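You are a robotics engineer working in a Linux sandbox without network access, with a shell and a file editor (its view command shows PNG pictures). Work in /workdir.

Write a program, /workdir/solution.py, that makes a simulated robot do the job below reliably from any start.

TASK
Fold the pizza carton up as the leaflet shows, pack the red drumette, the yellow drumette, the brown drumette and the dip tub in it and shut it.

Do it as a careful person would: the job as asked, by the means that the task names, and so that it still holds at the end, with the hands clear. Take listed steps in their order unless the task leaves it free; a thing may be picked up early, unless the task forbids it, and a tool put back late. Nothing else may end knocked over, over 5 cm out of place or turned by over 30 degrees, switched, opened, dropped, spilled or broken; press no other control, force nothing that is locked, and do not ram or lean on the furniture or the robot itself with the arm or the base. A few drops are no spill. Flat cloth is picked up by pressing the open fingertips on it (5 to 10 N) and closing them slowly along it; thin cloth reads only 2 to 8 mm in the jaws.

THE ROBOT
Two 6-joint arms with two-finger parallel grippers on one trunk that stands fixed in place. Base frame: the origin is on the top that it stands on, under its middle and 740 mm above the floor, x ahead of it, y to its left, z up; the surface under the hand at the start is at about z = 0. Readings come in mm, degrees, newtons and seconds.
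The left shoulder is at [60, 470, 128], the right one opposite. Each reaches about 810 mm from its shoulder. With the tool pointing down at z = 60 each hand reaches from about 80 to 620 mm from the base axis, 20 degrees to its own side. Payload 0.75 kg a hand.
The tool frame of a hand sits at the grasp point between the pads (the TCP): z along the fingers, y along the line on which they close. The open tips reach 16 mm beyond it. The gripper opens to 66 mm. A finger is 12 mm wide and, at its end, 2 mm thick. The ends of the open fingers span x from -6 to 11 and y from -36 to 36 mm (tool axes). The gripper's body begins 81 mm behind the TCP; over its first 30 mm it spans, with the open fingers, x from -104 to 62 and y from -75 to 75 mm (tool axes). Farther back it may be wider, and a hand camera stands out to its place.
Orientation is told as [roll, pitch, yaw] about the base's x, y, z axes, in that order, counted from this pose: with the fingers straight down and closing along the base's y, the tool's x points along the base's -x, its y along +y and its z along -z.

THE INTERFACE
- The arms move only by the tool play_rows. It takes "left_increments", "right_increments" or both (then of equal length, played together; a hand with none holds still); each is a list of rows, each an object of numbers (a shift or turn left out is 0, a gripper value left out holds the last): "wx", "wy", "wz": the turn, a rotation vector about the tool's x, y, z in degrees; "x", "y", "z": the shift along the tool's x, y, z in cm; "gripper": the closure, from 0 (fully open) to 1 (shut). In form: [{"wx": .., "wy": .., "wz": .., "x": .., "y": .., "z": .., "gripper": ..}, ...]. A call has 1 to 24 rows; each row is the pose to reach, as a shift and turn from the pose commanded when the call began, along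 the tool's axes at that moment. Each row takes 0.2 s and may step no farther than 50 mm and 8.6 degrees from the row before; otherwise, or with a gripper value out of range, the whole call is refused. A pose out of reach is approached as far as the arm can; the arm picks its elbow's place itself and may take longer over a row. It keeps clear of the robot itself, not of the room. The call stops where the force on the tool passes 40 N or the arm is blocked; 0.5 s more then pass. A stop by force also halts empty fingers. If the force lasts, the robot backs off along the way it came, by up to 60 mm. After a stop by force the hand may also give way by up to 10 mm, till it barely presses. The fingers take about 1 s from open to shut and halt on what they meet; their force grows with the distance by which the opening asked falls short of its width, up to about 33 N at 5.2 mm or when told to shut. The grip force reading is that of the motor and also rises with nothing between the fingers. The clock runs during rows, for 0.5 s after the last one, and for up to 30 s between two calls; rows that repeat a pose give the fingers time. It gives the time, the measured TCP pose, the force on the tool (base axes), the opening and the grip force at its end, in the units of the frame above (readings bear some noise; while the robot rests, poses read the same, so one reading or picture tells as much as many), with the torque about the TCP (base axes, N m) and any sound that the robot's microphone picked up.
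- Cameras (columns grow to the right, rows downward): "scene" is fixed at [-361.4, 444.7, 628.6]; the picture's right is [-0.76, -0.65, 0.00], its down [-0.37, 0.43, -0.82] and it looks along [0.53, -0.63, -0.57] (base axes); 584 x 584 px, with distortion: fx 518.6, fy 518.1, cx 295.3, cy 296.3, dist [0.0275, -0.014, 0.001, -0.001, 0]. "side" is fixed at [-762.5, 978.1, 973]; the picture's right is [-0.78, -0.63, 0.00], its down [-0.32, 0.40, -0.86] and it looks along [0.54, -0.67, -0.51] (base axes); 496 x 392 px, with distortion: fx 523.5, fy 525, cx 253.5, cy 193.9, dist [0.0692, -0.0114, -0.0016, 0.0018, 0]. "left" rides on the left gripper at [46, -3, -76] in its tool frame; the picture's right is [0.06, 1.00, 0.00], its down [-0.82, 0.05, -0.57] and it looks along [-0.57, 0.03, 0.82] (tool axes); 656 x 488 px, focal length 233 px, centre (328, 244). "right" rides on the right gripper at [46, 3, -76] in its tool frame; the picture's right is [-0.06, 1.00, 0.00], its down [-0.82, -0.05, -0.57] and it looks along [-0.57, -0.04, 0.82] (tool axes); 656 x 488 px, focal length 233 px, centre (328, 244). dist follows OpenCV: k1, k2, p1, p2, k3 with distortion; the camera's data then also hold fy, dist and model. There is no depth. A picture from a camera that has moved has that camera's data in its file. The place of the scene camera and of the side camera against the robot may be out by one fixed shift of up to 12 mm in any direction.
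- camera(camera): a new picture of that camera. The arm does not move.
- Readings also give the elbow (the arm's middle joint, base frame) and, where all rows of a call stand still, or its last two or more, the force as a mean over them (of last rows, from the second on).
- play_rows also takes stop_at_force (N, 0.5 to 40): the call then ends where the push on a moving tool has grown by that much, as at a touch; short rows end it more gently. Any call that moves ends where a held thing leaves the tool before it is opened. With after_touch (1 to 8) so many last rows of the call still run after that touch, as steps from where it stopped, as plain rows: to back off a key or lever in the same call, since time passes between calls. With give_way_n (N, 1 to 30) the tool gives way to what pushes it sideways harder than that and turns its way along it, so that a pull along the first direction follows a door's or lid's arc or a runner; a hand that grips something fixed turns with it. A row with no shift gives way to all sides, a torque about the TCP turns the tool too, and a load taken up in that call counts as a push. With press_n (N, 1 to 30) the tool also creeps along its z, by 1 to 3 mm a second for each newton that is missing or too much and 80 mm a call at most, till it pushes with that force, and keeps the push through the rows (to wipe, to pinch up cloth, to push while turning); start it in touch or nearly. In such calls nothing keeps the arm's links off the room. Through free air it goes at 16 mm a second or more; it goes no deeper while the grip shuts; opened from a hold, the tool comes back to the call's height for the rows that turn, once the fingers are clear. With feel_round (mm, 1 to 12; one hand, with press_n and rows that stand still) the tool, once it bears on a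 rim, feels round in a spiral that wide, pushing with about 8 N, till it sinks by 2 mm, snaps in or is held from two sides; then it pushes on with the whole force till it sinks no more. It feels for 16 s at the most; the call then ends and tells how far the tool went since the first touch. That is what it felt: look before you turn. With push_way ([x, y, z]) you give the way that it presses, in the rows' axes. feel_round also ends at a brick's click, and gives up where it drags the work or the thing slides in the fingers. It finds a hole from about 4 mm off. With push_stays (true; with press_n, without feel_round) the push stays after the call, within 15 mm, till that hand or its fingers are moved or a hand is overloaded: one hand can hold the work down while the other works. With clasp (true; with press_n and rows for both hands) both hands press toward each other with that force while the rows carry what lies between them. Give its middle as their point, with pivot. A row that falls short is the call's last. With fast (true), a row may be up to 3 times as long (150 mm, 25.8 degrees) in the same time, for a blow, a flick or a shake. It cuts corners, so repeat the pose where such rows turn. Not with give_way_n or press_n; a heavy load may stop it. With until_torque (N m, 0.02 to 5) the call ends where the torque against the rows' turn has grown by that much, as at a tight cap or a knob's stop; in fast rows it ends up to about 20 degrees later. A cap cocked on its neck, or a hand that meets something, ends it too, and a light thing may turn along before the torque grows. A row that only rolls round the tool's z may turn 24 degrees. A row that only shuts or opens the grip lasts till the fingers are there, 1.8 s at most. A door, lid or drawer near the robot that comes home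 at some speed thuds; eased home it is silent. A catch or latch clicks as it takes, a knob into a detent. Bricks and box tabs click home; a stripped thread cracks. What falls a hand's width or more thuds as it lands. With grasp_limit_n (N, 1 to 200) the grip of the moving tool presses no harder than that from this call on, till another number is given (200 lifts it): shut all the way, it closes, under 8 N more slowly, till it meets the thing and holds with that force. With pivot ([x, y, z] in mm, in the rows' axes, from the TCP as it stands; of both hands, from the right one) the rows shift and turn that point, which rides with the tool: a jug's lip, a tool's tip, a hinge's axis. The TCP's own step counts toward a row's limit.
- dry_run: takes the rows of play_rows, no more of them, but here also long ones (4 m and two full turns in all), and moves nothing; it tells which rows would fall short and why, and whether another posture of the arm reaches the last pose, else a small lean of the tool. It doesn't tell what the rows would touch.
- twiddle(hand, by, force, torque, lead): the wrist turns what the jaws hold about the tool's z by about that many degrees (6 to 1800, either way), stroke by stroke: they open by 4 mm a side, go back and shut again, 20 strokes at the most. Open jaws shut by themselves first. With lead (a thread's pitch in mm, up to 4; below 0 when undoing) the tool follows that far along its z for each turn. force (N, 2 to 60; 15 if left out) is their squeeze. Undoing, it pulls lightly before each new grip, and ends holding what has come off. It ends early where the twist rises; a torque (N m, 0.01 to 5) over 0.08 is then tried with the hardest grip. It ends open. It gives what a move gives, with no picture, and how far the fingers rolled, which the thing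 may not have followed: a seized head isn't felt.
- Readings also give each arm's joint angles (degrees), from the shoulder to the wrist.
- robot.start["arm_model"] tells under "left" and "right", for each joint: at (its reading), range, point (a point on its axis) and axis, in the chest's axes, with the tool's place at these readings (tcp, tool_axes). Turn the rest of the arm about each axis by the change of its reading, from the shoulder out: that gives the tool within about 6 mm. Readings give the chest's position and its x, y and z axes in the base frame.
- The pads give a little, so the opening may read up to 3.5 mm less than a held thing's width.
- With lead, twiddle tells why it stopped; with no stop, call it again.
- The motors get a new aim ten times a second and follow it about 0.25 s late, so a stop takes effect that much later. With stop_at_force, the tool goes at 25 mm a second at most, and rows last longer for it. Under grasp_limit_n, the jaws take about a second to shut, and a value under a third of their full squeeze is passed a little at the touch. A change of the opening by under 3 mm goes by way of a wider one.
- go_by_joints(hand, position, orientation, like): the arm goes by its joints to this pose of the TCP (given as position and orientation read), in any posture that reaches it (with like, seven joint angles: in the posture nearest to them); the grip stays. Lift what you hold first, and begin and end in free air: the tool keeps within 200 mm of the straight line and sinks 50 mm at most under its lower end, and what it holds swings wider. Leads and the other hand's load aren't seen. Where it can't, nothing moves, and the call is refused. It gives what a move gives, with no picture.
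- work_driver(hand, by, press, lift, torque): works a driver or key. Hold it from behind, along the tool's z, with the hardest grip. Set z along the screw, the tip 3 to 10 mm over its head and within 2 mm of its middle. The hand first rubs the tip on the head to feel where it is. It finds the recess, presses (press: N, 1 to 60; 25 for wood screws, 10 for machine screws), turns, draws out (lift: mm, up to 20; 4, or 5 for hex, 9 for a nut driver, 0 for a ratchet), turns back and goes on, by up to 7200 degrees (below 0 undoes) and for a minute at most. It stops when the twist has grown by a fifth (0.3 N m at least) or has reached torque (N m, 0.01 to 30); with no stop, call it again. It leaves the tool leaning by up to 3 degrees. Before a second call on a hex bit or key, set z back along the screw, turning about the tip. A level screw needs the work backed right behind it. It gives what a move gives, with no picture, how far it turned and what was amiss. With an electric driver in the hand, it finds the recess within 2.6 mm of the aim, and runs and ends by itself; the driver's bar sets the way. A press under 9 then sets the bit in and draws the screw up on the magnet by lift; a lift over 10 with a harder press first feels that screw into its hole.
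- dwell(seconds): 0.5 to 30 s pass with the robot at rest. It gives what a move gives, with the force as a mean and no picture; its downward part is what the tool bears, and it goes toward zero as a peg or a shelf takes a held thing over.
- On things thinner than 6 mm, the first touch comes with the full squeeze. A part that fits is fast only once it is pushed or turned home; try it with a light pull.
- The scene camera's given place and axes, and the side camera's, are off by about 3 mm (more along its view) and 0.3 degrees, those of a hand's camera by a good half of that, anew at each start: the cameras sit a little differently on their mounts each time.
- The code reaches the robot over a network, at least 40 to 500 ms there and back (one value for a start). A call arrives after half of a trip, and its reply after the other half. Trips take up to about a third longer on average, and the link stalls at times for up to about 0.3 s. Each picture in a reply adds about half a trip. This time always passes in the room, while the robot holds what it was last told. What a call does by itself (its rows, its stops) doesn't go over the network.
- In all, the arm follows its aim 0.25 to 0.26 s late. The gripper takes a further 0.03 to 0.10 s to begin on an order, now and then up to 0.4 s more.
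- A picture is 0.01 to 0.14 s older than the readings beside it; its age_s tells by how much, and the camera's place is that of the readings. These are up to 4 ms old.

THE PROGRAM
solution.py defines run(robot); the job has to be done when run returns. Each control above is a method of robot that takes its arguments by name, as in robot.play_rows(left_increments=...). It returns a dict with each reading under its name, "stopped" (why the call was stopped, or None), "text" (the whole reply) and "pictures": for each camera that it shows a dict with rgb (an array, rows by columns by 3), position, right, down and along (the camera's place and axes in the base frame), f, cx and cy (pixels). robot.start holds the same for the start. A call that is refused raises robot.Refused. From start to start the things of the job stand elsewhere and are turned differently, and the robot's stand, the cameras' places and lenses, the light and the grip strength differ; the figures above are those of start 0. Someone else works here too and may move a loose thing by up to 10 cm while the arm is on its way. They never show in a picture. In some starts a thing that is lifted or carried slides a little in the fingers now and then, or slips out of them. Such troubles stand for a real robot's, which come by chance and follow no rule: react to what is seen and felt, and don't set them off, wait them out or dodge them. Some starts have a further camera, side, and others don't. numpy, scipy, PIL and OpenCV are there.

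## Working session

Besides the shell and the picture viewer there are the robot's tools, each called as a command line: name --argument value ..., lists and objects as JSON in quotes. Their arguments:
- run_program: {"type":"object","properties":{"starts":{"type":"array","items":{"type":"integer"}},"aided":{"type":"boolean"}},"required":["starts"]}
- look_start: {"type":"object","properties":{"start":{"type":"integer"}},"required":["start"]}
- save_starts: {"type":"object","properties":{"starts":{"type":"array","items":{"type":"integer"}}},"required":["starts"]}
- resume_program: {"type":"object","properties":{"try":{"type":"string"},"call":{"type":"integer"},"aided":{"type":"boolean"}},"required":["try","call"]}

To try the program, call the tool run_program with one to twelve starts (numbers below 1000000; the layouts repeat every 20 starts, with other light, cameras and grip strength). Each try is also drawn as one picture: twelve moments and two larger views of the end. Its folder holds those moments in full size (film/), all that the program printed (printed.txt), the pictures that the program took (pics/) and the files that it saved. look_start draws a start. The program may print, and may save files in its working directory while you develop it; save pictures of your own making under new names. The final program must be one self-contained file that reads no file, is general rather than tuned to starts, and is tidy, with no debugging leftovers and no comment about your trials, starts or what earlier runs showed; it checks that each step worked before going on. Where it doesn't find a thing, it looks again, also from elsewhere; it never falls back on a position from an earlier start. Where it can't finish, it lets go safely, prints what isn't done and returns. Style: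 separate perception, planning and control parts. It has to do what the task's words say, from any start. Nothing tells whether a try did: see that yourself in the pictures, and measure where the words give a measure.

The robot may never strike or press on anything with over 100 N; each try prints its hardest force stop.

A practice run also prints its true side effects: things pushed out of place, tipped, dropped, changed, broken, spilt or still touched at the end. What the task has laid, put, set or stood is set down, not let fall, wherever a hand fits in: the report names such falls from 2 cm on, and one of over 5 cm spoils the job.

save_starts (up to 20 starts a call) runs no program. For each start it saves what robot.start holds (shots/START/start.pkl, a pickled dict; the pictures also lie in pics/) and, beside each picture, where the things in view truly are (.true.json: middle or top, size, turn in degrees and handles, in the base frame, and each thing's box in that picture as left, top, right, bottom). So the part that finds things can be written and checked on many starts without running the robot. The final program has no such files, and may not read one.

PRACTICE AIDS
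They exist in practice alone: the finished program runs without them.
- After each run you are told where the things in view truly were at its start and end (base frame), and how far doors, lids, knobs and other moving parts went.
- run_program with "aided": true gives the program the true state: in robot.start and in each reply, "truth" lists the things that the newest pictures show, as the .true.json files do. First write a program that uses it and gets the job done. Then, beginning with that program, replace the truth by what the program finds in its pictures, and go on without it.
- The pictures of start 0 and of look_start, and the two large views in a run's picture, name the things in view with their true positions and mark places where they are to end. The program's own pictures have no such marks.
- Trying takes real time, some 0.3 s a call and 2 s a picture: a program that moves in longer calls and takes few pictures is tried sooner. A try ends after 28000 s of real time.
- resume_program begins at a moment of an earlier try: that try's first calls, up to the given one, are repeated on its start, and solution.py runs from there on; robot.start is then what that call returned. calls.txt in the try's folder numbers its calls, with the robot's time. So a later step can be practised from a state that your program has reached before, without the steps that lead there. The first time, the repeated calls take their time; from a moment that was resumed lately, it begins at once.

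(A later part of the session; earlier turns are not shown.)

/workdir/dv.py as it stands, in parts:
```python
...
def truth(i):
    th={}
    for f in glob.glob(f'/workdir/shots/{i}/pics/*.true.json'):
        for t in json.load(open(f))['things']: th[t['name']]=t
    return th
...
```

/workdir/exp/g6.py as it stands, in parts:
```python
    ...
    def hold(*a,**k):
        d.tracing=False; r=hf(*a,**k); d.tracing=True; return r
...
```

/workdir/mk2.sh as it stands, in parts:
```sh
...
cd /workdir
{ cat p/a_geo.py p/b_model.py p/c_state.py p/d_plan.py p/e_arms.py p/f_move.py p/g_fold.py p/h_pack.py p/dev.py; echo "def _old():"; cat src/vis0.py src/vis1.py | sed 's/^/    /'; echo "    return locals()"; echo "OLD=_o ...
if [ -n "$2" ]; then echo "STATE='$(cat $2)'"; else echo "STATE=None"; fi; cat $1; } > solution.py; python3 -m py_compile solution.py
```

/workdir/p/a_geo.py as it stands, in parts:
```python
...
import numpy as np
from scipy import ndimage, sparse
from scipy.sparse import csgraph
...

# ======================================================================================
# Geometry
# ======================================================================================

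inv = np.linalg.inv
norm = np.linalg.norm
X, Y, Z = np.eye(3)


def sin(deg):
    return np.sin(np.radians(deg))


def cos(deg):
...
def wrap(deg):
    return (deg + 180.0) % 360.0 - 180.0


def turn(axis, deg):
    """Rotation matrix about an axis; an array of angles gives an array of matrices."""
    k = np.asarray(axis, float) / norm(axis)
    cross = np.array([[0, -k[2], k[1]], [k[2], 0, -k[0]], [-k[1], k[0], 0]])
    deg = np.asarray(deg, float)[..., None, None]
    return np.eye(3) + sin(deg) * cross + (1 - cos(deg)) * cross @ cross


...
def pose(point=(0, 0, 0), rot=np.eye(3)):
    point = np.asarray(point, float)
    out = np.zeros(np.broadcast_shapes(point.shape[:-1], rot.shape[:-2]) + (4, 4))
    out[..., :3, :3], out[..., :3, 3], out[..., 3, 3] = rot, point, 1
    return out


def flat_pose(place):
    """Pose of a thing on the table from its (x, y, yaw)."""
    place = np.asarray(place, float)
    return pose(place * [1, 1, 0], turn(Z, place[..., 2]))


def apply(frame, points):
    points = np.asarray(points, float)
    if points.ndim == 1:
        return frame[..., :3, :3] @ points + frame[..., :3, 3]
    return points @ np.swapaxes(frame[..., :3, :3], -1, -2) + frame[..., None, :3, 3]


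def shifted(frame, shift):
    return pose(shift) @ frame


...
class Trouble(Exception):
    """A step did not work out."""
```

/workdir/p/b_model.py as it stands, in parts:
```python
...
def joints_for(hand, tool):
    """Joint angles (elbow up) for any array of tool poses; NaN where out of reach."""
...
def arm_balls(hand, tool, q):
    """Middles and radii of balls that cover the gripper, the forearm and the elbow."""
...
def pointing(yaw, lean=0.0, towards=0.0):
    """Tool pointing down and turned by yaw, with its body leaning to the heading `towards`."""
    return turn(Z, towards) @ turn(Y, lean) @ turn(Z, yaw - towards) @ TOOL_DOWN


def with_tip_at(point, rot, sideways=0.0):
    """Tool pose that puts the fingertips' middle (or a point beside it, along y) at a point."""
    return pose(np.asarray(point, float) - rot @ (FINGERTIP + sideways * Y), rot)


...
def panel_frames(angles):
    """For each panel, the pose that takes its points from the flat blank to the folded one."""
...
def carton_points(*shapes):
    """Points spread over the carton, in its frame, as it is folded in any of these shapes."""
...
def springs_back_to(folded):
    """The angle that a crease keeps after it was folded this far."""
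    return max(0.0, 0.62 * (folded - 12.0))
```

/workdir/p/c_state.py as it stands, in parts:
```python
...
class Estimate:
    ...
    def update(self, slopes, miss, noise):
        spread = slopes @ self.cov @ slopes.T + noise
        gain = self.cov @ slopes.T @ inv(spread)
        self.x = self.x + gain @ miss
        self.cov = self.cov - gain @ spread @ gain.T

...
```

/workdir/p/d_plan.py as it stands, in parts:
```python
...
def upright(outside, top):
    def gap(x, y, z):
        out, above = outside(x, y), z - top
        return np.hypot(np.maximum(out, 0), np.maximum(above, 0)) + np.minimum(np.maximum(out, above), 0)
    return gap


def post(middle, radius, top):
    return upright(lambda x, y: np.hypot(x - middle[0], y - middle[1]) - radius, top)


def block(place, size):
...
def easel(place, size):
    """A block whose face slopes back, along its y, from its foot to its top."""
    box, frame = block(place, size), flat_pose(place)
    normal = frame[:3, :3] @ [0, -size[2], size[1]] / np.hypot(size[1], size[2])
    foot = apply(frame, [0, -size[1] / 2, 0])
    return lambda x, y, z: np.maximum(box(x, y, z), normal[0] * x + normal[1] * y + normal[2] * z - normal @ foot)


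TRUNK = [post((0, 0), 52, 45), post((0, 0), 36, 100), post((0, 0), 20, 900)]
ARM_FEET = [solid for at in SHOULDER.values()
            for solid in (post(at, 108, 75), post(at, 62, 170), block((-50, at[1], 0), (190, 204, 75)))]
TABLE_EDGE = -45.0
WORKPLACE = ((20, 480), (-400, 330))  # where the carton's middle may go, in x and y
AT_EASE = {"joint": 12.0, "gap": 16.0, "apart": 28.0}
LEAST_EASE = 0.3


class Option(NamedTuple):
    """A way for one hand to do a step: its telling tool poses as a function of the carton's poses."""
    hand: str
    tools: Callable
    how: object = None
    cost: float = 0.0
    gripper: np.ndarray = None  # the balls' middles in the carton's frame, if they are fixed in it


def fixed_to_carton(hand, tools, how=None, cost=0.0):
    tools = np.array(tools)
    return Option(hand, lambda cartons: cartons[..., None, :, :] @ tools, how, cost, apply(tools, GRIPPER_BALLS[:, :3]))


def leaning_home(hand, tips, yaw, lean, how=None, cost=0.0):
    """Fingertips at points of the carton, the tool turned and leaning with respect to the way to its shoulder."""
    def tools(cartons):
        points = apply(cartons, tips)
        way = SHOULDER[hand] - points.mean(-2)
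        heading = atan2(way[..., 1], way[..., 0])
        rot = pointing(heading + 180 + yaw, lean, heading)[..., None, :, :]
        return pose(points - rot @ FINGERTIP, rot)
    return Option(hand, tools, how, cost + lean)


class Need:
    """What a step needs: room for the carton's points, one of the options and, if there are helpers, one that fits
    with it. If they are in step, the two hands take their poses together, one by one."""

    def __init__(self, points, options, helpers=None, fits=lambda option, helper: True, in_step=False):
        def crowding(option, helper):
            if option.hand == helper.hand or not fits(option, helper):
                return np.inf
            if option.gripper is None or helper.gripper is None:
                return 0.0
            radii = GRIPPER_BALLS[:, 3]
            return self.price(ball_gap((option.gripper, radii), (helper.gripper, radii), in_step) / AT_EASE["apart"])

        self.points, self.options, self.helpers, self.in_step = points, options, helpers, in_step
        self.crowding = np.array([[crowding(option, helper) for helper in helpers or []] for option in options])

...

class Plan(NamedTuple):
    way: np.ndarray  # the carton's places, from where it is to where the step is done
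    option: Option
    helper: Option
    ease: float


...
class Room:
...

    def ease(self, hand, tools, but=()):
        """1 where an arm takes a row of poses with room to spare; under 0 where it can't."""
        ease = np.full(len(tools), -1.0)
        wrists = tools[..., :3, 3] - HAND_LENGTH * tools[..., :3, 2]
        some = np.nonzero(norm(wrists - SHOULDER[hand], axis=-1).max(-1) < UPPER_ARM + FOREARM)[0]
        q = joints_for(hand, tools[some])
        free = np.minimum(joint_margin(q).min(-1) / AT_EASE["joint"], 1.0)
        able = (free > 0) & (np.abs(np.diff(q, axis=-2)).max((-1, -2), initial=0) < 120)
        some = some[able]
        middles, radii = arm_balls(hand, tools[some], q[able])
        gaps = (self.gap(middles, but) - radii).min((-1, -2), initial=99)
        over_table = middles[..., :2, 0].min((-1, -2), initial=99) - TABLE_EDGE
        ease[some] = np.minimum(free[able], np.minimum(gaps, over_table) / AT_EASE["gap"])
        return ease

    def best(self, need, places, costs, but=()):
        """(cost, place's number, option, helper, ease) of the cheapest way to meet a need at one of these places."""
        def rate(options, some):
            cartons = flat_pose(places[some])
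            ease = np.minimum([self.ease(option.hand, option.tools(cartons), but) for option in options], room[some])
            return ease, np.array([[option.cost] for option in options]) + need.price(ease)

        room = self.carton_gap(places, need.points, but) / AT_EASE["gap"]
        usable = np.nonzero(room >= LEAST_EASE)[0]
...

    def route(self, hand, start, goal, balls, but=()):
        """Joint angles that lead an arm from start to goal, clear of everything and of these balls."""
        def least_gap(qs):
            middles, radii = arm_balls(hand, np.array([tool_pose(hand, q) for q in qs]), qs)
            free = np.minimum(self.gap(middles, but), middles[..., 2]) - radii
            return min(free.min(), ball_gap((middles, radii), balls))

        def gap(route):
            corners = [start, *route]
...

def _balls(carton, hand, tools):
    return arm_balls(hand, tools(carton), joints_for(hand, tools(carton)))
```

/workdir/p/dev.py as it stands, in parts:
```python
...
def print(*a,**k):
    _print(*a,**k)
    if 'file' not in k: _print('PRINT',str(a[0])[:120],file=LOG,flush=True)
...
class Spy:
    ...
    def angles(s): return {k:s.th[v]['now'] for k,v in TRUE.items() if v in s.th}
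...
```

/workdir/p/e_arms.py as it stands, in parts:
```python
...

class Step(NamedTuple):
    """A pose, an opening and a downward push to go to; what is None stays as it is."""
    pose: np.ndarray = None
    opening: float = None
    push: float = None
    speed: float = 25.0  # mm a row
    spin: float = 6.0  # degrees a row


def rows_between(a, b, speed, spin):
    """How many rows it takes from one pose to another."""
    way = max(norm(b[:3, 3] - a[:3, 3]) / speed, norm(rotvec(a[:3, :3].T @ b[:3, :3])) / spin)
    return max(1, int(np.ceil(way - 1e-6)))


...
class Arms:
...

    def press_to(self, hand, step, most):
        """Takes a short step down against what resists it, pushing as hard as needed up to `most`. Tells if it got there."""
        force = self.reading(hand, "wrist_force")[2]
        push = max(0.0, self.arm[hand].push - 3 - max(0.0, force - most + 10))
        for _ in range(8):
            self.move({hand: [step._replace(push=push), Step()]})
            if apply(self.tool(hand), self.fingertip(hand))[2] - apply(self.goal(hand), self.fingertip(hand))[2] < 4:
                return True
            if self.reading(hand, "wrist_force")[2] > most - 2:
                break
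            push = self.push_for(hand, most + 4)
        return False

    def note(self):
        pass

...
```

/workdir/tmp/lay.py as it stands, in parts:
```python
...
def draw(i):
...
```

```bash
cd /workdir && python3 - <<'EOF'
s=open('p/d_plan.py').read()
head=s[:s.index('TRUNK =')]
route=s[s.index('    def route('):s.index('def _balls(')]
open('p/d_room.py','w').write(head+'''TRUNK = [post((0, 0), 52, 45), post((0, 0), 36, 100), post((0, 0), 20, 900)]
ARM_FEET = [solid for at in SHOULDER.values()
            for solid in (post(at, 108, 75), post(at, 62, 170), block((-50, at[1], 0), (190, 204, 75)))]
TABLE_EDGE = -45.0
AT_EASE = {"joint": 12.0, "gap": 16.0, "apart": 28.0}


def ball_gap(a, b, in_step=False):
    """Least gap between two rows of sets of balls: between any two sets, or between those that go together."""
    (middles_a, radii_a), (middles_b, radii_b) = a, b
    if in_step:
        return min(ball_gap((one, radii_a), (other, radii_b)) for one, other in zip(middles_a, middles_b))
    apart = cdist(middles_a.reshape(-1, 3), middles_b.reshape(-1, 3)).reshape(-1, len(radii_a), middles_b.size // 3)
    return ((apart.min(0) - radii_a[:, None]).min(0).reshape(-1, len(radii_b)) - radii_b).min()


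class Room:
    """The things on the table that the carton and the arms have to keep clear of, as tables of distances."""

    LOW, CELL, CELLS = np.array([-400, -820, 0]), 5.0, np.array([261, 321, 66])

    def __init__(self):
        self.things, self._joined = {}, {}
        self.set("robot", *TRUNK, *ARM_FEET)
        self.things["robot"][:2] = 99  # flat card slides under the robot's feet

    def set(self, name, *solids):
        """Puts a thing into the room; without solids, takes it out."""
        x, y, z = (low + self.CELL * np.arange(count) for low, count in zip(self.LOW, self.CELLS))
        table = np.full((len(z), len(x), len(y)), 99, np.int8)
        for solid in solids:
            table = np.minimum(table, np.rint(np.clip(solid(x[:, None], y, z[:, None, None]), -99, 99)).astype(np.int8))
        self.things[name], self._joined = table, {}

    def _table(self, but):
        if but not in self._joined:
            self._joined[but] = np.min([table for name, table in self.things.items() if name not in but], 0)
        return self._joined[but]

    def _cells(self, points):
        x, y, z = np.moveaxis(np.clip(np.rint((points - self.LOW) / self.CELL).astype(int), 0, self.CELLS - 1), -1, 0)
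        return z, x, y

    def gap(self, points, but=()):
        return self._table(but)[self._cells(points)].astype(float)

    def carton_gap(self, places, points, but=()):
        return self.gap(apply(flat_pose(places), points), but).min(-1)

    def lattice_gaps(self, lattice, points, but=()):
        """The same for all places of a lattice (x, y, yaw) whose steps are three cells."""
        windows = sliding_window_view(self._table(but), [3 * count - 2 for count in lattice.shape[:2]], (1, 2))[..., ::3, ::3]
        return np.stack([windows[self._cells(apply(corner, points))].min(0) for corner in flat_pose(lattice[0, 0])], -1).ravel()

'''+s[s.index('    def ease('):s.index('    def best(')]+route.rstrip()+'\n')
opts=s[s.index('class Option('):s.index('class Plan(')]
open('p/e_plan.py','w').write('''

# ======================================================================================
# Planning: where the carton has to stand for each step, and which hand does what
# ======================================================================================

LEAST_EASE = 0.3
LATTICE = np.stack(np.meshgrid(np.arange(15.0, 481, 15), np.arange(-400.0, 331, 15), np.arange(0.0, 360, 5), indexing="ij"), -1)
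PLACES = LATTICE.reshape(-1, 3)
HOPELESS = 3000.0


'''+opts+'''class Stage(NamedTuple):
    """A part of the job: what it needs, as a function of the panels' angles, and the angles that it leaves."""
    name: str
    need: Callable
    leaves: dict


class Plan(NamedTuple):
    way: np.ndarray  # the carton's places, from where it is to where the step is done
    option: Option
    helper: Option
    ease: float


def place_number(place):
    return int(norm(np.c_[PLACES[:, :2] - place[:2], 3 * wrap(PLACES[:, 2] - place[2])], axis=1).argmin())


def shape_after(stages):
    return {**dict.fromkeys(PANELS, 0.0), **{panel: angle for stage in stages for panel, angle in stage.leaves.items()}}


def option_balls(carton, hand, tools):
    return arm_balls(hand, tools(carton), joints_for(hand, tools(carton)))


class Planner:
    """Looks ahead over all stages, in a lattice of places. The tub doesn't count there, as it can be put aside."""

    def __init__(self, room, groups):
        self.room, self.groups = room, groups
        number = np.arange(len(PLACES)).reshape(LATTICE.shape[:3])
        self.links = np.hstack([[number[:-1].ravel(), number[1:].ravel()], [number[:, :-1].ravel(), number[:, 1:].ravel()],
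                                [number.ravel(), np.roll(number, 1, 2).ravel()]])
        self.forget()

    def forget(self):
        self._outlooks, self._prices = {}, {}

    def _prices_at(self, need, places, but):
        """(numbers of the places that might do, ease and price of each option and each helper there)."""
        def rate(options):
            cartons = flat_pose(places[usable])
            ease = np.array([self.room.ease(option.hand, option.tools(cartons), but) for option in options])
            return ease, np.array([[option.cost] for option in options]) + need.price(ease)

        usable = np.arange(len(places))
        ease, price = rate(need.options)
        usable = np.nonzero(np.isfinite(price).any(0))[0]
        alone = np.ones((1, len(usable))), np.zeros((1, len(usable)))
        return usable, ease[:, usable], price[:, usable], *(rate(need.helpers) if need.helpers else alone)

    def best(self, need, places, costs, but=()):
        """(cost, place's number, option, helper, ease) of the cheapest way to meet a need at one of these places."""
        found = (np.inf,)
        if not need.options or need.helpers == []:
            return found
        usable, ease, price, helper_ease, helper_price = self._prices_at(need, places, but)
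        room = self.room.carton_gap(places[usable], need.points, but) / AT_EASE["gap"]
        prices = price[:, None] + helper_price + need.price(room) + costs[usable]
        hopes = prices + need.crowding[..., None]
        for n in np.argsort(hopes.min((0, 1))):
            balls = functools.cache(functools.partial(option_balls, flat_pose(places[usable[n]])))
            for i, j in sorted(map(tuple, np.argwhere(hopes[..., n] < found[0])), key=lambda pair: hopes[(*pair, n)])[:40]:
                if hopes[i, j, n] < found[0]:
                    option, helper = need.options[i], need.helpers[j] if need.helpers else None
                    apart = ball_gap(balls(*option[:2]), balls(*helper[:2]), need.in_step) / AT_EASE["apart"] if helper else 1
                    if prices[i, j, n] + need.price(apart) < found[0]:
                        found = (prices[i, j, n] + need.price(apart), usable[n], option, helper,
                                 min(ease[i, n], helper_ease[j, n], room[n], apart))
        return found

    def _spread(self, costs, gaps, least=6):
        """For each place, the least sum of a place's cost and the way from there; and the place before it on that way."""
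        toll = np.where(gaps >= least, 4.5 * (1 + np.clip(20.0 - gaps, 0, 30) / 5), np.inf)[self.links].max(0)
        free, sources = np.isfinite(toll), np.nonzero(np.isfinite(costs))[0]
        ends = np.hstack([self.links[:, free], [np.full(len(sources), len(PLACES)), sources]])
        graph = sparse.coo_matrix((np.r_[toll[free], costs[sources] + 1], tuple(ends)), (len(PLACES) + 1,) * 2)
        sums, before = csgraph.dijkstra(graph, directed=False, indices=len(PLACES), return_predecessors=True)
        return sums[:-1], before[:-1]

    def _stage_costs(self, stage, done):
        """For each place, the cost of doing a stage there, and all the rest. The arms are tried at a sample of places."""
        need = stage.need(shape_after(done))
        room = need.price(self.room.lattice_gaps(LATTICE, need.points, (TUB,)) / AT_EASE["gap"])
        prices = self._prices.setdefault(stage.name, np.full(len(PLACES), np.nan))
        some = np.nonzero(np.isfinite(room) & np.isnan(prices) & (PLACES @ [1, 2, 3] // 15 % 3 == 0))[0]
        prices[some] = np.inf
        for batch in np.array_split(some, len(some) // 2000 + 1) if need.options and need.helpers != [] else []:
            usable, _, price, _, helper_price = self._prices_at(need, PLACES[batch], (TUB,))
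            prices[batch[usable]] = (price[:, None] + helper_price + need.crowding[..., None]).min((0, 1))
        return np.fmin(room + prices, HOPELESS) + self.outlook([*done, stage])

    def pending(self, done):
        """The stages that may come next."""
        names = {stage.name for stage in done}
        return next(filter(None, ([stage for stage in group if stage.name not in names] for group in self.groups)), [])

    def _choices(self, done):
        key = frozenset(stage.name for stage in done)
        if key not in self._outlooks:
            gaps = self.room.lattice_gaps(LATTICE, carton_points(shape_after(done)), (TUB,))
            self._outlooks[key] = [(stage, *self._spread(self._stage_costs(stage, done), gaps)) for stage in self.pending(done)]
        return self._outlooks[key]

    def outlook(self, done):
        """For each place, the cost of the rest of the job from there."""
        return np.min([costs for _, costs, _ in self._choices(done)] or [np.zeros(len(PLACES))], 0)

    def next_stage(self, done, place):
        """The stage that is best done next, and the lattice's way to where it is done."""
        way = [place_number(place)]
        stage, _, before = min(self._choices(done), key=lambda choice: choice[1][way[0]])
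        while before[way[-1]] < len(PLACES):
            way.append(before[way[-1]])
        return stage, PLACES[way]

    def plan(self, need, place, points, outlook, but=()):
        """Where and how a step is best done, in view of what comes after it; None if nowhere."""
        here = place_number(place)
        near = norm(np.c_[PLACES[:, :2] - PLACES[here, :2], 3 * wrap(PLACES[:, 2] - PLACES[here, 2])], axis=1) < 16
        gaps = self.room.lattice_gaps(LATTICE, points, but)
        ways, before = self._spread(np.where(np.arange(len(PLACES)) == here, 0, np.inf), gaps, min(6, gaps[here] - 2))
        costs = ways + outlook + 110
        cost, _, *stay = self.best(need, place[None], outlook[near].min(keepdims=True), but) + (None,)
        found = cost, None, *stay[:-1]
        order = np.nonzero((costs < cost) & (self.room.lattice_gaps(LATTICE, need.points, but) >= LEAST_EASE * AT_EASE["gap"]))[0]
        order = order[np.argsort(costs[order])]
        for batch in np.array_split(order, len(order) // 500 + 1):
            if not len(batch) or found[0] < costs[batch[0]] + 60:
                break
            better = self.best(need, PLACES[batch], costs[batch], but)
            if better[0] < found[0]:
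                found = better[0], batch[better[1]], *better[2:]
        if found[0] == np.inf:
            return None
        numbers = [] if found[1] is None else [found[1]]
        while numbers and before[numbers[0]] not in (here, len(PLACES)):
            numbers.insert(0, before[numbers[0]])
        way = np.vstack([place, PLACES[numbers]])
        way[:, 2] = np.unwrap(way[:, 2], period=360)
        return Plan(way, *found[2:])

    def leg(self, way, points, holds):
        """The longest straight move along a way that one of the holds can make: (places, hold)."""
        least = min(8.0, self.room.carton_gap(way, points).min() - 3)
        for end in way[:0:-1]:
            places = np.linspace(way[0], end, int(norm((end - way[0]) * [1, 1, 3]) / 12) + 2)
            if self.room.carton_gap(places, points).min() >= least:
                eases = [self.room.ease(hold.hand, hold.tools(flat_pose(places)).reshape(1, -1, 4, 4))[0] for hold in holds]
                prices = Need.price(np.array(eases)) + [hold.cost for hold in holds]
                if prices.min() < np.inf:
                    return places, holds[prices.argmin()]
        raise Trouble("no hand can move the carton")
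''')
s=open('p/e_plan.py').read()
s=s.replace('''        self.crowding = np.array([[crowding(option, helper) for helper in helpers or []] for option in options])''','''        self.crowding = np.array([[crowding(option, helper) for helper in helpers] if helpers else [0.0] for option in options])''')
s=s.replace('''        cost, _, *stay = self.best(need, place[None], outlook[near].min(keepdims=True), but) + (None,)
        found = cost, None, *stay[:-1]
        order = np.nonzero((costs < cost) &''','''        found = self.best(need, place[None], outlook[near].min(keepdims=True), but)
        found = found[0], None, *found[2:]
        order = np.nonzero((costs < found[0]) &''')
open('p/e_plan.py','w').write(s)
s=open('p/a_geo.py').read().replace("from scipy import ndimage","from numpy.lib.stride_tricks import sliding_window_view\nfrom scipy import ndimage"); open('p/a_geo.py','w').write(s)
EOF
rm p/d_plan.py; git mv 2>/dev/null; mv p/e_arms.py p/m_arms.py; rm p/f_move.py p/g_fold.py p/h_pack.py
cat > p/f_moves.py <<'EOF'


# ======================================================================================
# Planning: the hands' moves for each stage, in the carton's frame
# ======================================================================================

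SIDES = ("right side", "left side")
FRONT = ("front wall", "wall top", "inner wall")
TUB = "dip tub"
BERTHS = {"red drumette": (-47, -23, 90), "yellow drumette": (0, -23, -90), "brown drumette": (47, -23, 90), TUB: (24, 47, 90)}
CARRY_HEIGHT = 72.0
BACK_SWING = 104.0


class Step(NamedTuple):
    """A pose, an opening and a downward push to go to; what is None stays as it is."""
    pose: np.ndarray = None
    opening: float = None
    push: float = None
    speed: float = 25.0  # mm a row
    spin: float = 6.0  # degrees a row


def crease_frame(name, angles, along=0.0):
    """On a panel's crease, at the underside of its parent: x across the crease, z to the inside."""
    return panel_frames(angles)[PANELS[name]["parent"]] @ PANELS[name]["crease"] @ pose(along * Y)


def astride(frame, flip, angle, depth, sway=0.0):
    """Fingers on both sides of a panel at this angle, their tips so far from its crease."""
    panel = frame @ pose(CARD / 2 * Z, turn(-Y, angle - 90))
    return panel @ with_tip_at(depth * Z, turn(X, sway) @ pointing(90 * flip))


def between_tips(tip, other, flip, way):
    """Tool pose with the two fingertips at these points, pointing as nearly as it can this way."""
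    y = flip * (tip - other) / norm(tip - other)
    x = np.cross(y, way) / norm(np.cross(y, way))
    return with_tip_at((tip + other) / 2, np.c_[x, y, np.cross(x, y)])


class Pinch(NamedTuple):
    """A hand across a crease: one fingertip on the card inside it, one at the panel's edge."""
    frame: np.ndarray
    flip: int

    def inner(self, roll, opening, x, z=CARD):
        return self.frame @ with_tip_at([x, 0, z], turn(-Y, roll) @ pointing(90 * self.flip), self.flip * opening / 2)

    def outer(self, roll, opening, x, z=0.0):
        return self.inner(roll, -opening, x, z)


def clear_of_carton(options, *shapes):
    """The options with which the gripper's body stays off the carton, as it is folded in these shapes."""
    radii, card = GRIPPER_BALLS[FINGER_BALLS:, 3], cKDTree(carton_points(*shapes))
    return [option for option in options if (card.query(option.gripper[:, FINGER_BALLS:])[0] - radii).min() > 3]


def rests(angles, spots, leans):
    """Ways to rest the fingertips on flat card, at any of these spots."""
    return clear_of_carton([fixed_to_carton(hand, [with_tip_at((*spot, z), pointing(yaw, *lean)) for z in (CARD + 75, CARD)], "rest", lean[0])
                            for hand in HANDS for spot in spots for yaw in (0, 90, 180, 270) for lean in leans(yaw)], angles)


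def holds(angles, upright=False, later=None):
    """A standing wall is a handle; till there is one, the blank is slid with the fingertips."""
    walls = {name: 0.0 for name in SIDES if angles[name] > 55}
    if angles["inner wall"] > 80:
        walls["front wall"] = 3.3  # it is folded double
    if not walls:
        return rests(angles, [(0, 0), (-40, -40), (40, -40), (-40, 40), (40, 40), (0, 190), (-45, -130), (45, -130)],
                     lambda yaw: [(0, 0), (25, yaw), (25, yaw + 180)])
    found = []
    for (name, inward), flip, along, sway in itertools.product(walls.items(), (1, -1), (0, -45, 45), (0, -20, 20, -40, 40)):
        if abs(along - 0.7 * sway) <= 60:  # else the fingers would lean into a corner
            frame = crease_frame(name, angles, along) @ pose(-inward * X)
            tools = [astride(frame, flip, angle, depth, sway) for angle in [min(angles[name] + 8, 90)] + [91] * upright for depth in (76, 24)]
            found += [fixed_to_carton(hand, tools, name, abs(sway) + abs(along) / 3) for hand in HANDS]
    return clear_of_carton(found, angles, later or angles)


def held_need(angles, options, later=None, upright=False, **more):
    """One hand works while the other holds a wall."""
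    later = {**angles, **(later or {})}
    return Need(carton_points(angles, later), options, holds(angles, upright, later), **more)


def pinch_need(name, angles):
    """Room to raise a panel; the blank drifts inward on the way."""
    width, drift = PANEL_WIDTH[name], 10 + max(0.0, 40 - angles[name]) / 2
    alongs = {"side": (20, -20, 50, -50), "wing": (0, -25, 25), "flap": (0, -45, 45)}[name.split()[-1]]
    options = []
    for hand, flip, along in itertools.product(HANDS, (1, -1), alongs):
        frame = crease_frame(name, angles, along)
        pinch = Pinch(frame, flip)
        tools = [pinch.outer(-5, 66, width + 8, 70), pinch.outer(-5, 66, width + 8), pinch.inner(45, 45, -15)]
        if name != "flap":
            tools.append(astride(frame, flip, 142, 14))
        if "wing" in name:
            tools.append(pinch.inner(45, 22, -40))
        options.append(fixed_to_carton(hand, tools, (flip, along), abs(along) / 3))
    points = carton_points(*({**angles, name: angle} for angle in (angles[name], 45, 90, 135)))
    return Need(np.vstack([points, points - drift * crease_frame(name, angles)[:3, 0]]), clear_of_carton(options, angles))


def ear_arc(name, angles):
    """Fingertip points that sweep an ear in. They follow the ear with its side a little short of upright."""
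    side = name.split()[0] + " side"
    crease = PANELS[name]["crease"]
    touched = (crease[:3, 3] + 43 * crease[:3, 0]) * [132 / 116, 1, 0]

    def tip(angle, off):
        return apply(panel_frames({side: max(77, angles[side]), name: angle})[name], touched - off * Z) - 20 * Z

    first, top = max(0.0, angles[name] - 5), 178 if "back" in name else 150
    arc = [tip(first, 30 - first / 10)] + [tip(angle, 8) for angle in np.linspace(first, top, 11)]
    back = [tip(top - 30, 8), tip(top - 60, 8), tip(top - 85, 14)]
    return np.array([arc[0] + 55 * Z, *arc, *back, back[-1] + 55 * Z])


def ear_need(name, angles):
    tips = ear_arc(name, angles)[[0, 1, 5, 8, 12, 16]]
    return held_need(angles, [leaning_home(hand, tips, yaw, lean, (yaw, lean))
                              for hand in HANDS for yaw in (-90, -45, 0, 45, 90) for lean in (0, 20)])


def front_point(wall, bend, far, off):
    """The point so far along the inner wall and so far off its outer face. The wall top's crease gives first."""
    top = min(bend - min(bend / 2, 12), 88)
    return apply(panel_frames({"front wall": wall, "wall top": top, "inner wall": bend - top})["inner wall"], [0, -141.2 - far, -off])


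def front_lift(flip, along):
    """Tool poses with which one finger gets under the front's edge, swings the front wall up and creases the wall top."""
    def under(wall, bend=0.0, off=0.0):
        slope = np.clip(0.8 * wall + 0.25 * bend + 12, 52, 100)
        _, y, z = front_point(wall, bend, 34, off + 12 * max(0.0, sin(slope - 6 - wall - bend)))
        return pinch.outer(slope - 90, 60, -86.5 - y, max(4.0, z))

    pinch = Pinch(crease_frame("front wall", {}, along), flip)
    ready = pinch.outer(-38, 60, 116, 4)
    return np.array([shifted(ready, 50 * Z), ready, *(under(wall, min(wall / 2, 14)) for wall in range(0, 91, 10)),
                     *(under(93, bend) for bend in (35, 55, 72, 86)), under(88, 60), under(65, 42), under(46, 36, 22)])


def lift_need(angles):
    options = [fixed_to_carton(hand, front_lift(flip, along)[[0, 1, 2, 6, 11, 15, 18]], (flip, along), abs(along) / 3)
               for hand in HANDS for flip in (1, -1) for along in (-20, 20, -42, 42)]
    return held_need(angles, options, {"front wall": 45}, upright=True)


def front_roll(angles, flip, sign):
    """Steps with which one finger rolls the inner wall over. The other first pushes the nearer side upright, so that
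    its ear sinks under the wall top, and then goes round to back the front wall."""
    def step(wall, bend, far, off, lean, other=None):
        tip = front_point(wall, bend, far, off) + 62 * sign * X
        other = tip + [57 * sign, 3, -27] if other is None else np.array(other) * [sign, 1, 1]
        return Step(between_tips(tip, other, flip, turn(X, lean) @ -Z), norm(tip - other), speed=7)

    wall, bend = angles["front wall"], angles["wall top"] + angles["inner wall"]
    touch = step(wall, bend, 18, 6, np.clip(70 - 0.6 * (wall + bend), 14, 38))
    return [touch._replace(pose=shifted(touch.pose, [0, -30, 50]), speed=25),
            touch._replace(pose=shifted(touch.pose, [0, -24, 0]), speed=15), touch,
            step(65, bend + 10, 16, 3, 14), step(78, 56, 16, 2, 6), step(89, 68, 18, 1, 0),
            step(89, 70, 19, 1, 0, (92, -62, 38)), step(90, 85, 24, 0, 0, (92, -60, 37)), step(90, 103, 27, 0, 0, (92, -60, 34)),
            step(90, 120, 28, 2, 0, (94, -62, 30)), step(90, 122, 28, 2, 0, (103, -82, 30)), step(90, 123, 28, 1, 0, (95, -100, 30)),
            step(90, 125, 28, 1, 0, (77, -99, 30)), step(90, 135, 33, 1, 0, (63, -93, 26)), step(90, 144, 38, 1, 0, (62, -91, 20)),
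            step(90, 152, 42, 1, 0, (62, -91, 15)), step(90, 160, 44, 1, 0, (62, -92, 12))]


def front_grip(flip, sign, depth):
    return astride(crease_frame("front wall", {}, 62 * sign) @ pose(-1.5 * X), flip, 100 if depth < 20 else 90, depth)


def roll_need(angles):
    def tools(flip, sign):
        steps = front_roll(angles, flip, sign)
        return [steps[i].pose for i in (0, 1, 4, 6, 9, 11, 16)] + [front_grip(flip, sign, 80)]

    options = [fixed_to_carton(hand, tools(flip, sign), (flip, sign)) for hand in HANDS for flip in (1, -1) for sign in (1, -1)]
    return held_need(angles, options, upright=True, fits=lambda option, hold: hold.how == SIDES[option.how[1] > 0])


def press_need(angles):
    return Need(carton_points(angles), [
        fixed_to_carton(hand, [with_tip_at((x, -83, z), turn(Y, sway) @ pointing(yaw)) for z in (90, 51)], cost=abs(x) + abs(sway))
        for hand in HANDS for x in (0, -30, 30) for yaw in (90, -90) for sway in (0, -20, 20)])


def back_lift(angles, flip, along):
    """Tool poses with which one finger gets under the flap and swings the lid up by it."""
    pinch, flap = Pinch(crease_frame("back wall", {}, along), flip), angles["flap"]

    def under(swing, off=0.0):
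        slope, lid = np.clip(0.5 * swing + 50, 52, 100), max(min(swing / 4, 10), swing - 91)
        shape = {"back wall": swing - lid, "lid": lid, "flap": flap + min(swing, 6)}
        off += 18 * max(0.0, sin(slope - 6 - swing - flap))
        _, y, z = apply(panel_frames(shape)["flap"], [0, 316, -off])
        return pinch.outer(slope - 90, 56, y - 86.5, max(4.0, z))

    ready, rest = shifted(under(0), 24 * Y), springs_back_to(90) + springs_back_to(BACK_SWING - 90)
    return np.array([shifted(ready, 50 * Z), ready, *map(under, np.linspace(0, BACK_SWING, 15)),
                     *map(under, np.linspace(BACK_SWING, rest, 7)[1:]), under(rest - 4, 25)])


def back_need(angles):
    options = [fixed_to_carton(hand, back_lift(angles, flip, along)[[0, 1, 2, 6, 10, 13, 16]], (flip, along), abs(along) / 3)
               for hand in HANDS for flip in (1, -1) for along in (0, -50, 50)]
    shapes = [{**angles, "back wall": wall, "lid": lid} for wall, lid in ((0, 0), (25, 0), (55, 0), (90, BACK_SWING - 90))]
    pins = rests(shapes[-1], [(0, 10), (-40, 10), (40, 10)], lambda yaw: [(20, -90), (25, -45), (25, -135), (30, -10), (30, -170)])
    return Need(carton_points(*shapes), options, pins)


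def grips(name):
    """(tool pose in the thing's frame, cost): across the thick end of a drumette, or across the tub."""
    tip = (0, 0, 13) if name == TUB else (-17, 0, 6)
    return [(with_tip_at(tip, turn(Y, sway) @ pointing(yaw)), abs(sway)) for yaw in (0, 180) for sway in (0, -18, 18, -32, 32)]


def picks(room, name, thing, card=np.empty((0, 3))):
    """The ways to pick a thing up, clear of these points of the carton: (hand, turn about the thing, grip, cost)."""
    found = []
    for hand, spun, (grip, cost) in itertools.product(HANDS, range(0, 360, 30) if name == TUB else [0], grips(name)):
        tool = thing @ pose(rot=turn(Z, spun)) @ grip
        ease = room.ease(hand, np.array([[shifted(tool, CARRY_HEIGHT * Z), tool]]), (name, "dish"))[0]
        gap = (cdist(card, apply(tool, GRIPPER_BALLS[:, :3])) - GRIPPER_BALLS[:, 3]).min(initial=99)
        found.append((hand, spun, grip, cost + Need.price(min(ease, gap / AT_EASE["gap"]))))
    return sorted((pick for pick in found if pick[3] < np.inf), key=lambda pick: pick[3])


def pack_need(name, ways_to_pick, angles):
    x, y, yaw = BERTHS[name]
    best = {}
    for (hand, spun, grip, cost), about in itertools.product(ways_to_pick[::-1], (0, 180)):
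        tool = pose((x, y, CARD), turn(Z, yaw + about)) @ grip
        best[hand, about, grip.tobytes()] = fixed_to_carton(hand, [shifted(tool, CARRY_HEIGHT * Z), tool], (spun, grip), cost + about / 10)
    return Need(carton_points(angles), clear_of_carton(best.values(), angles))


def flap_point(wall, lid, flap, x, off):
    """A point off the flap's outer face, two thirds of the way to its edge."""
    return apply(panel_frames({"back wall": wall, "lid": lid, "flap": flap})["flap"], [x, 322, -off])


def lid_swing(angles, x, yaw, lean, towards):
    """Steps with which the rear hand swings the lid over by its flap, and later stands behind the back wall."""
    def step(tip, share=1.0, speed=16):
        return Step(with_tip_at(tip, pointing(yaw, lean * share, towards)), speed=speed)

    wall, lid, flap = (angles[name] for name in ("back wall", "lid", "flap"))
    shapes = [*np.linspace((wall, lid), (90, min(lid + 14, 48)), 6), *np.linspace((90, min(lid + 14, 48)), (90, 62), 5)[1:]]
    ready = flap_point(wall, lid, flap, -1.3 * x, 28)
    swing = [step(ready + 50 * Z, 0), step(ready, 0)]
    swing += [step(flap_point(*shape, flap + 6, -1.3 * x, 4), share) for shape, share in zip(shapes, np.linspace(0, 1, 10))]
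    back = [step((-1.3 * x, -55, 155)), step((0, 70, 110)), step((x, 108, 75)), step((x, 106, 30), speed=12), step((x, 93, 30), speed=4)]
    return swing, back


def flap_tuck(angles, x, flip, sway):
    """Steps with which the front hand rests on the front wall, takes the lid over, pokes the flap in behind the
    inner wall, and presses the lid down with its other finger."""
    def step(tip, lean, opening, speed):
        rot = turn(Y, sway) @ turn(X, lean) @ pointing(90 - 90 * flip)
        return Step(with_tip_at(tip, rot, -flip * opening / 2), opening, speed=speed)

    flap = angles["flap"]
    rest = [step((x, -85, z), 40, 3, speed) for z, speed in ((95, 25), (59, 12), (51, 3))]
    take = [step((x, -122, 72), 38, 10, 14), step((x, -130, 125), 34, 25, 14), step(flap_point(90, 62, flap, x, 22), 30, 46, 14),
            step(flap_point(90, 64, flap + 9, x, 1), 30, 46, 5)]
    tuck = [step(flap_point(90, lid, angle, x, 1), 30, 46, 4) for lid, angle in ((65, 72), (67, 86), (69, 100), (72, 110), (76, 110), (79, 106))]
    press = [step((x, y, z), lean, 40, 4) for y, z, lean in ((-79, 55, 24), (-84, 57, 12), (-86, 59, -4))]
    return rest, take, tuck, press


def shut_need(angles):
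    options, helpers = [], []
    for x in (-40, 40):
        for yaw, leaning in itertools.product((0, 90, 180, 270), ((18, 90), (25, 90 + x), (25, 90 + 2 * x))):
            swing, back = lid_swing(angles, x, yaw, *leaning)
            steps = swing[0], swing[1], swing[7], swing[-1], swing[-1], back[-1], back[-1]
            options += [fixed_to_carton(hand, [step.pose for step in steps], (x, yaw, *leaning), leaning[0]) for hand in HANDS]
        for flip, sway in itertools.product((1, -1), (0, -22, 22)):
            rest, take, tuck, press = flap_tuck(angles, x, flip, sway)
            steps = rest[0], rest[2], rest[2], rest[2], take[2], tuck[3], press[-1]
            helpers += [fixed_to_carton(hand, [step.pose for step in steps], (x, flip, sway), abs(sway)) for hand in HANDS]
    shapes = [angles] + [{**angles, "back wall": wall, "lid": lid} for wall, lid in ((60, 10), (90, 15), (90, 60))]
    return Need(carton_points(*shapes), options, helpers, lambda option, helper: option.how[0] == helper.how[0], in_step=True)


def leaflet_stages(ways_to_pick):
    """The job's stages in the leaflet's order; within a group the order is free."""
    def panels(names, need, angle):
        return [Stage(name, functools.partial(need, name), {name: angle}) for name in names]

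    def packing(name):
        return [Stage(name, lambda angles: pack_need(name, ways_to_pick(name), angles), {})]

    front_ears = ("right front ear", "left front ear")
    return [panels(SIDES, pinch_need, 70), panels(front_ears, ear_need, 72),
            [Stage("front wall", lift_need, {"front wall": 46, "wall top": 33})],
            [Stage("inner wall", roll_need, dict.fromkeys((*FRONT, *SIDES, *front_ears), 90))], [Stage("tabs", press_need, {})],
            panels(("right back ear", "left back ear"), ear_need, 88),
            panels(("right wing", "left wing"), pinch_need, 96) + panels(["flap"], pinch_need, 45),
            [Stage("back wall", back_need, {"back wall": 30})], *map(packing, BERTHS),
            [Stage("lid", shut_need, {"back wall": 88, "lid": 90, "flap": 88})]]
EOF
python3 - <<'EOF'
s=open('/workdir/p/m_arms.py').read()
a=s.index('class Step('); b=s.index('def rows_between'); s=s[:a]+s[b:]
a=s.index('    def press_to('); b=s.index('    def note('); s=s[:a]+s[b:]
open('/workdir/p/m_arms.py','w').write(s)
EOF
cat > off.py <<'EOF'
import json,pickle,numpy as np,glob
def load():
    src=''.join(open(f).read() for f in sorted(glob.glob('/workdir/p/[a-z]_*.py')))
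    open('/workdir/tmp/parts.py','w').write(src)
    g={}; exec(compile(src,'/workdir/tmp/parts.py','exec'),g); return g
G=load(); globals().update({k:v for k,v in G.items() if not k.startswith('__')})
f0=lambda v:'['+' '.join(f'{x:.0f}' for x in v)+']'
f1=lambda v:'['+' '.join(f'{x:.1f}' for x in v)+']'
EOF
cat > sim.py <<'EOF'
# offline walk through the whole job with ideal outcomes
import sys,time,dv
from off import *
def layout(i):
    th=dv.truth(i)
    if i==14:
        th['oblong dish']=dict(centre=[318,0,6],yaw=0)
        for n,y,a in(('red',62,0),('yellow',0,180),('brown',-61,0)): th[n+' drumette']=dict(centre=[318,y,18],yaw=a,foot_top_z=[4,32])
    return th
def make(i):
    th=layout(i); pl=lambda t:[*t['centre'][:2],t['yaw']]
    things={n:pose([*t['centre'][:2],t['foot_top_z'][0]],turn(Z,t['yaw'] if n!=TUB else 0)) for n,t in th.items() if n in BERTHS}
    D=flat_pose(pl(th['oblong dish']))
    for n,y,a in(('red',62,0),('yellow',0,180),('brown',-61,0)): things.setdefault(n+' drumette',D@pose((0,y,4),turn(Z,a)))
    room=Room(); room.set('leaflet',easel(pl(th['leaflet']),th['leaflet']['size'])); room.set('dish',block(pl(th['oblong dish']),(125,200,34)))
    P=Planner(room,leaflet_stages(lambda n:picks(room,n,things[n]))); P.th=th; P.things=things
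    return P,np.array(pl(th['pizza carton']))
def short(n): return ''.join(x[0] for x in n.split()).upper() if ' ' in n else n
STROKES={'side':((10,20),(35,12),(70,3)),'wing':((8,20),(27,12),(40,12),(70,3),(96,2)),'flap':((8,20),(27,12),(45,12))}
def walk(i,draw=None):
    P,place=make(i); out=[]; t0=time.time(); legs=0; done=[]; angles=shape_after([])
    total=P.outlook([])[place_number(place)]; t1=time.time()
    while P.pending(done):
        st,_=P.next_stage(done,place); n=st.name; nxt=P.outlook([*done,st])
        for a,drift in STROKES.get(n.split()[-1],[(None,0)]):
            need=st.need(angles)
            for k in range(9):
                pts=carton_points(angles); p=P.plan(need,place,pts,nxt)
                if p is None: out.append(f'**{short(n)} NONE'); break
                if len(p.way)==1:
                    if p.ease<.55: out.append(f'({short(n)} {p.ease:.2f})')
                    break
                try: pl,h=P.leg(p.way,pts,holds(angles))
                except Trouble: out.append(f'**NOLEG'); pl=p.way
                place=pl[-1].copy(); legs+=1; out.append(short(n)+f0(pl[-1]) if np.allclose(pl[-1],p.way[-1]) else '.')
            if draw: draw(P,place,angles,n,p)
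            if drift: place-=drift*(flat_pose(place)@crease_frame(n,angles))[:3,0]; angles[n]=a
        angles.update(st.leaves); done.append(st)
    print(i,f'{t1-t0:.0f}+{time.time()-t1:.0f}s cost {total:.0f} legs {legs}',' '.join(out),flush=True)
if __name__=='__main__':
    for i in sys.argv[1:]: walk(int(i))
EOF
export OMP_NUM_THREADS=1 OPENBLAS_NUM_THREADS=1; python3 -m cProfile -o tmp/prof sim.py 3; python3 -c "
import pstats;pstats.Stats('tmp/prof').sort_stats('cumtime').print_stats(22)" | grep parts | cut -c1-130
```

```text
3 26+17s cost 773 legs 8 RS[135 -205 160] RFE[150 -175 135] FW[165 -175 105] (FW 0.38) IW[180 -160 110] RBE[180 -130 160] LW[285 -130 160] RW[300 -115 160] (RW 0.50) BW[285 -85 175]
    52/19    0.001    0.000   25.635    1.349 /workdir/tmp/parts.py:653(outlook)
    70/37    0.006    0.000   25.629    0.693 /workdir/tmp/parts.py:646(_choices)
     33/2    0.642    0.019   25.498   12.749 /workdir/tmp/parts.py:629(_stage_costs)
      110    0.008    0.000   24.479    0.223 /workdir/tmp/parts.py:587(_prices_at)
      159    0.057    0.000   24.466    0.154 /workdir/tmp/parts.py:589(rate)
     8170    1.609    0.000   23.985    0.003 /workdir/tmp/parts.py:439(ease)
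       40    0.127    0.003   13.313    0.333 /workdir/tmp/parts.py:665(plan)
       59    0.264    0.004    9.205    0.156 /workdir/tmp/parts.py:600(best)
    10812    3.528    0.000    8.525    0.001 /workdir/tmp/parts.py:139(joints_for)
    10812    2.022    0.000    6.047    0.001 /workdir/tmp/parts.py:160(arm_balls)
     8245    1.626    0.000    5.630    0.001 /workdir/tmp/parts.py:428(gap)
    77784    3.428    0.000    5.602    0.000 /workdir/tmp/parts.py:46(turn)
      139    3.830    0.028    5.444    0.039 /workdir/tmp/parts.py:434(lattice_gaps)
    18253    2.196    0.000    4.635    0.000 /workdir/tmp/parts.py:424(_cells)
    38078    3.367    0.000    3.537    0.000 /workdir/tmp/parts.py:75(apply)
      200    0.317    0.002    2.183    0.011 /workdir/tmp/parts.py:256(carton_points)
```

```bash
cd /workdir && export OMP_NUM_THREADS=1 OPENBLAS_NUM_THREADS=1; (timeout 570 python3 sim.py 0 1 2 4 5 6 7 8 9 > tmp/s0.txt 2>&1 & timeout 570 python3 sim.py 10 11 12 13 14 15 16 17 18 19 > tmp/s1.txt 2>&1; wait); cat tmp/s0.txt tmp/s1.txt
```

```text
0 20+15s cost 3368 legs 7 RS[150 -160 150] . FW[75 -100 40] (FW 0.52) (IW 0.38) RBE[180 -100 60] RW[210 -85 165] flap[255 -100 180] flap[255 -100 180]
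1 25+9s cost 490 legs 9 RS[195 -205 -185] RS[195 -175 -185] RFE[210 -175 -195] LFE[195 -130 -175] FW[180 -55 -180] IW[180 -100 -170] (LW 0.31) LW[195 -70 -175] (LW 0.50) (LW 0.50) RW[195 -55 -175] RW[195 -55 -175] (BW 0.49)
2 20+8s cost 412 legs 6 RS[180 -115 -190] LFE[180 -115 -190] FW[210 -40 -190] IW[225 5 -190] (RW 0.38) RW[210 -10 -190] BW[225 -55 -180]
4 23+7s cost 367 legs 3 RFE[180 -145 155] FW[270 5 155] (LW 0.38) BW[270 -70 170]
5 21+16s cost 3397 legs 9 LS[180 -205 145] . FW[75 -100 40] (FW 0.52) (IW 0.38) RBE[135 -115 40] LBE[210 -100 145] LW[255 -115 150] . flap[270 -130 180] flap[270 -130 180]
6 15+11s cost 13061 legs 14 . RS[45 -220 30] . . LS[30 -55 65] LS[30 -55 65] **FW NONE (IW 0.47) LBE[195 5 100] RBE[240 5 110] LW[195 -25 110] (LW 0.44) LW[315 20 110] (LW 0.31) LW[315 20 110] (LW 0.50) (LW 0.50) (LW 0.31) **RW NONE **RW NONE RW[405 80 5] BW[360 65 -45] (BW 0.32) lid[375 95 -20]
7 24+18s cost 3291 legs 8 RS[150 -205 170] RFE[225 -160 170] . FW[75 -100 40] (FW 0.52) (IW 0.38) . RW[270 -70 170] RW[270 -70 170] (flap 0.44) BW[255 -70 175]
8 23+12s cost 12764 legs 15 RS[75 -265 115] LS[105 -190 100] LS[105 -190 100] RFE[105 -190 95] **FW NONE IW[180 -175 120] RBE[195 -160 160] LW[195 -130 175] (LW 0.50) LW[195 -130 175] (LW 0.50) LW[195 -130 175] (LW 0.50) LW[195 -130 175] (LW 0.50) (LW 0.38) **RW NONE **RW NONE . RW[360 200 315] flap[345 200 360] BW[345 125 360] lid[345 110 360]
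9 49+11s cost 610 legs 7 RS[195 140 140] RS[210 140 115] LS[210 155 95] LFE[210 170 90] LBE[225 140 5] RW[270 140 5] flap[270 140 0]
10 26+15s cost 641 legs 10 RS[150 -205 105] LS[180 -190 105] RFE[135 -175 105] FW[180 -190 85] (FW 0.34) RBE[180 -130 155] LW[270 -130 170] RW[300 -115 175] (RW 0.50) (RW 0.44) RW[300 -115 175] flap[300 -115 175] lid[255 -85 180]
11 28+11s cost 991 legs 7 RS[75 155 145] (RS 0.44) (RS 0.44) FW[75 110 140] (FW 0.52) . IW[120 185 65] RBE[150 170 -35] RW[150 185 -50] BW[150 155 -25]
12 22+21s cost 3329 legs 11 RS[135 -190 155] RFE[210 -175 155] . . FW[75 -100 40] (FW 0.52) (IW 0.38) RBE[255 -100 90] RW[255 -85 145] (RW 0.50) RW[255 -100 160] flap[240 -70 180] flap[240 -70 180] lid[255 -100 180]
13 28+13s cost 1011 legs 10 LS[90 -205 -190] . RS[105 155 -220] FW[75 110 -220] (FW 0.52) IW[75 50 -225] LBE[120 185 -225] RBE[135 185 -260] RW[135 200 -405] (RW 0.44) (RW 0.38) RW[150 215 -405] (LW 0.38) (BW 0.49) lid[150 155 -390]
14 33+12s cost 853 legs 9 . LS[120 200 -205] RS[135 200 -230] FW[240 215 -260] RBE[135 185 -260] LBE[135 185 -365] RW[135 200 -405] (RW 0.44) (RW 0.38) RW[150 215 -405] (BW 0.49) lid[150 155 -390]
15 14+10s cost 3804 legs 8 LS[90 -130 160] RS[30 65 125] RS[30 65 125] **FW NONE RBE[150 50 100] LBE[195 35 155] RW[180 20 160] (RW 0.38) LW[195 -10 160] (LW 0.50) BW[165 -25 180] (BW 0.48)
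16 26+9s cost 477 legs 6 RS[180 -190 -170] . FW[255 -25 -205] (IW 0.44) RW[270 -55 -185] (RW 0.50) (RW 0.50) LW[285 -55 -190] BW[240 -55 -185]
17 25+15s cost 718 legs 7 RS[150 -190 -220] FW[150 -190 -265] (FW 0.38) RBE[150 -145 -185] LW[240 -100 -185] RW[270 -100 -185] flap[285 -100 -185] lid[270 -100 -180]
18 13+12s cost 3869 legs 13 LS[30 -130 140] RS[30 65 120] RS[30 65 125] **FW NONE RBE[210 35 95] LW[315 -25 95] LW[345 -10 95] LW[345 5 100] RW[360 20 85] RW[360 20 85] . (flap 0.50) (flap 0.50) . (BW 0.49) . lid[360 5 105]
19 20+10s cost 6780 legs 11 . (RS 0.50) (RS 0.50) LS[75 -190 110] LS[75 -190 100] **FW NONE IW[150 -175 120] LBE[165 -130 160] LW[180 -70 165] (LW 0.38) LW[165 -55 165] (LW 0.44) RW[165 -40 175] (RW 0.44) flap[180 -55 185] (flap 0.44) flap[180 -55 185] (flap 0.44) (flap 0.44) BW[195 -40 180]
```

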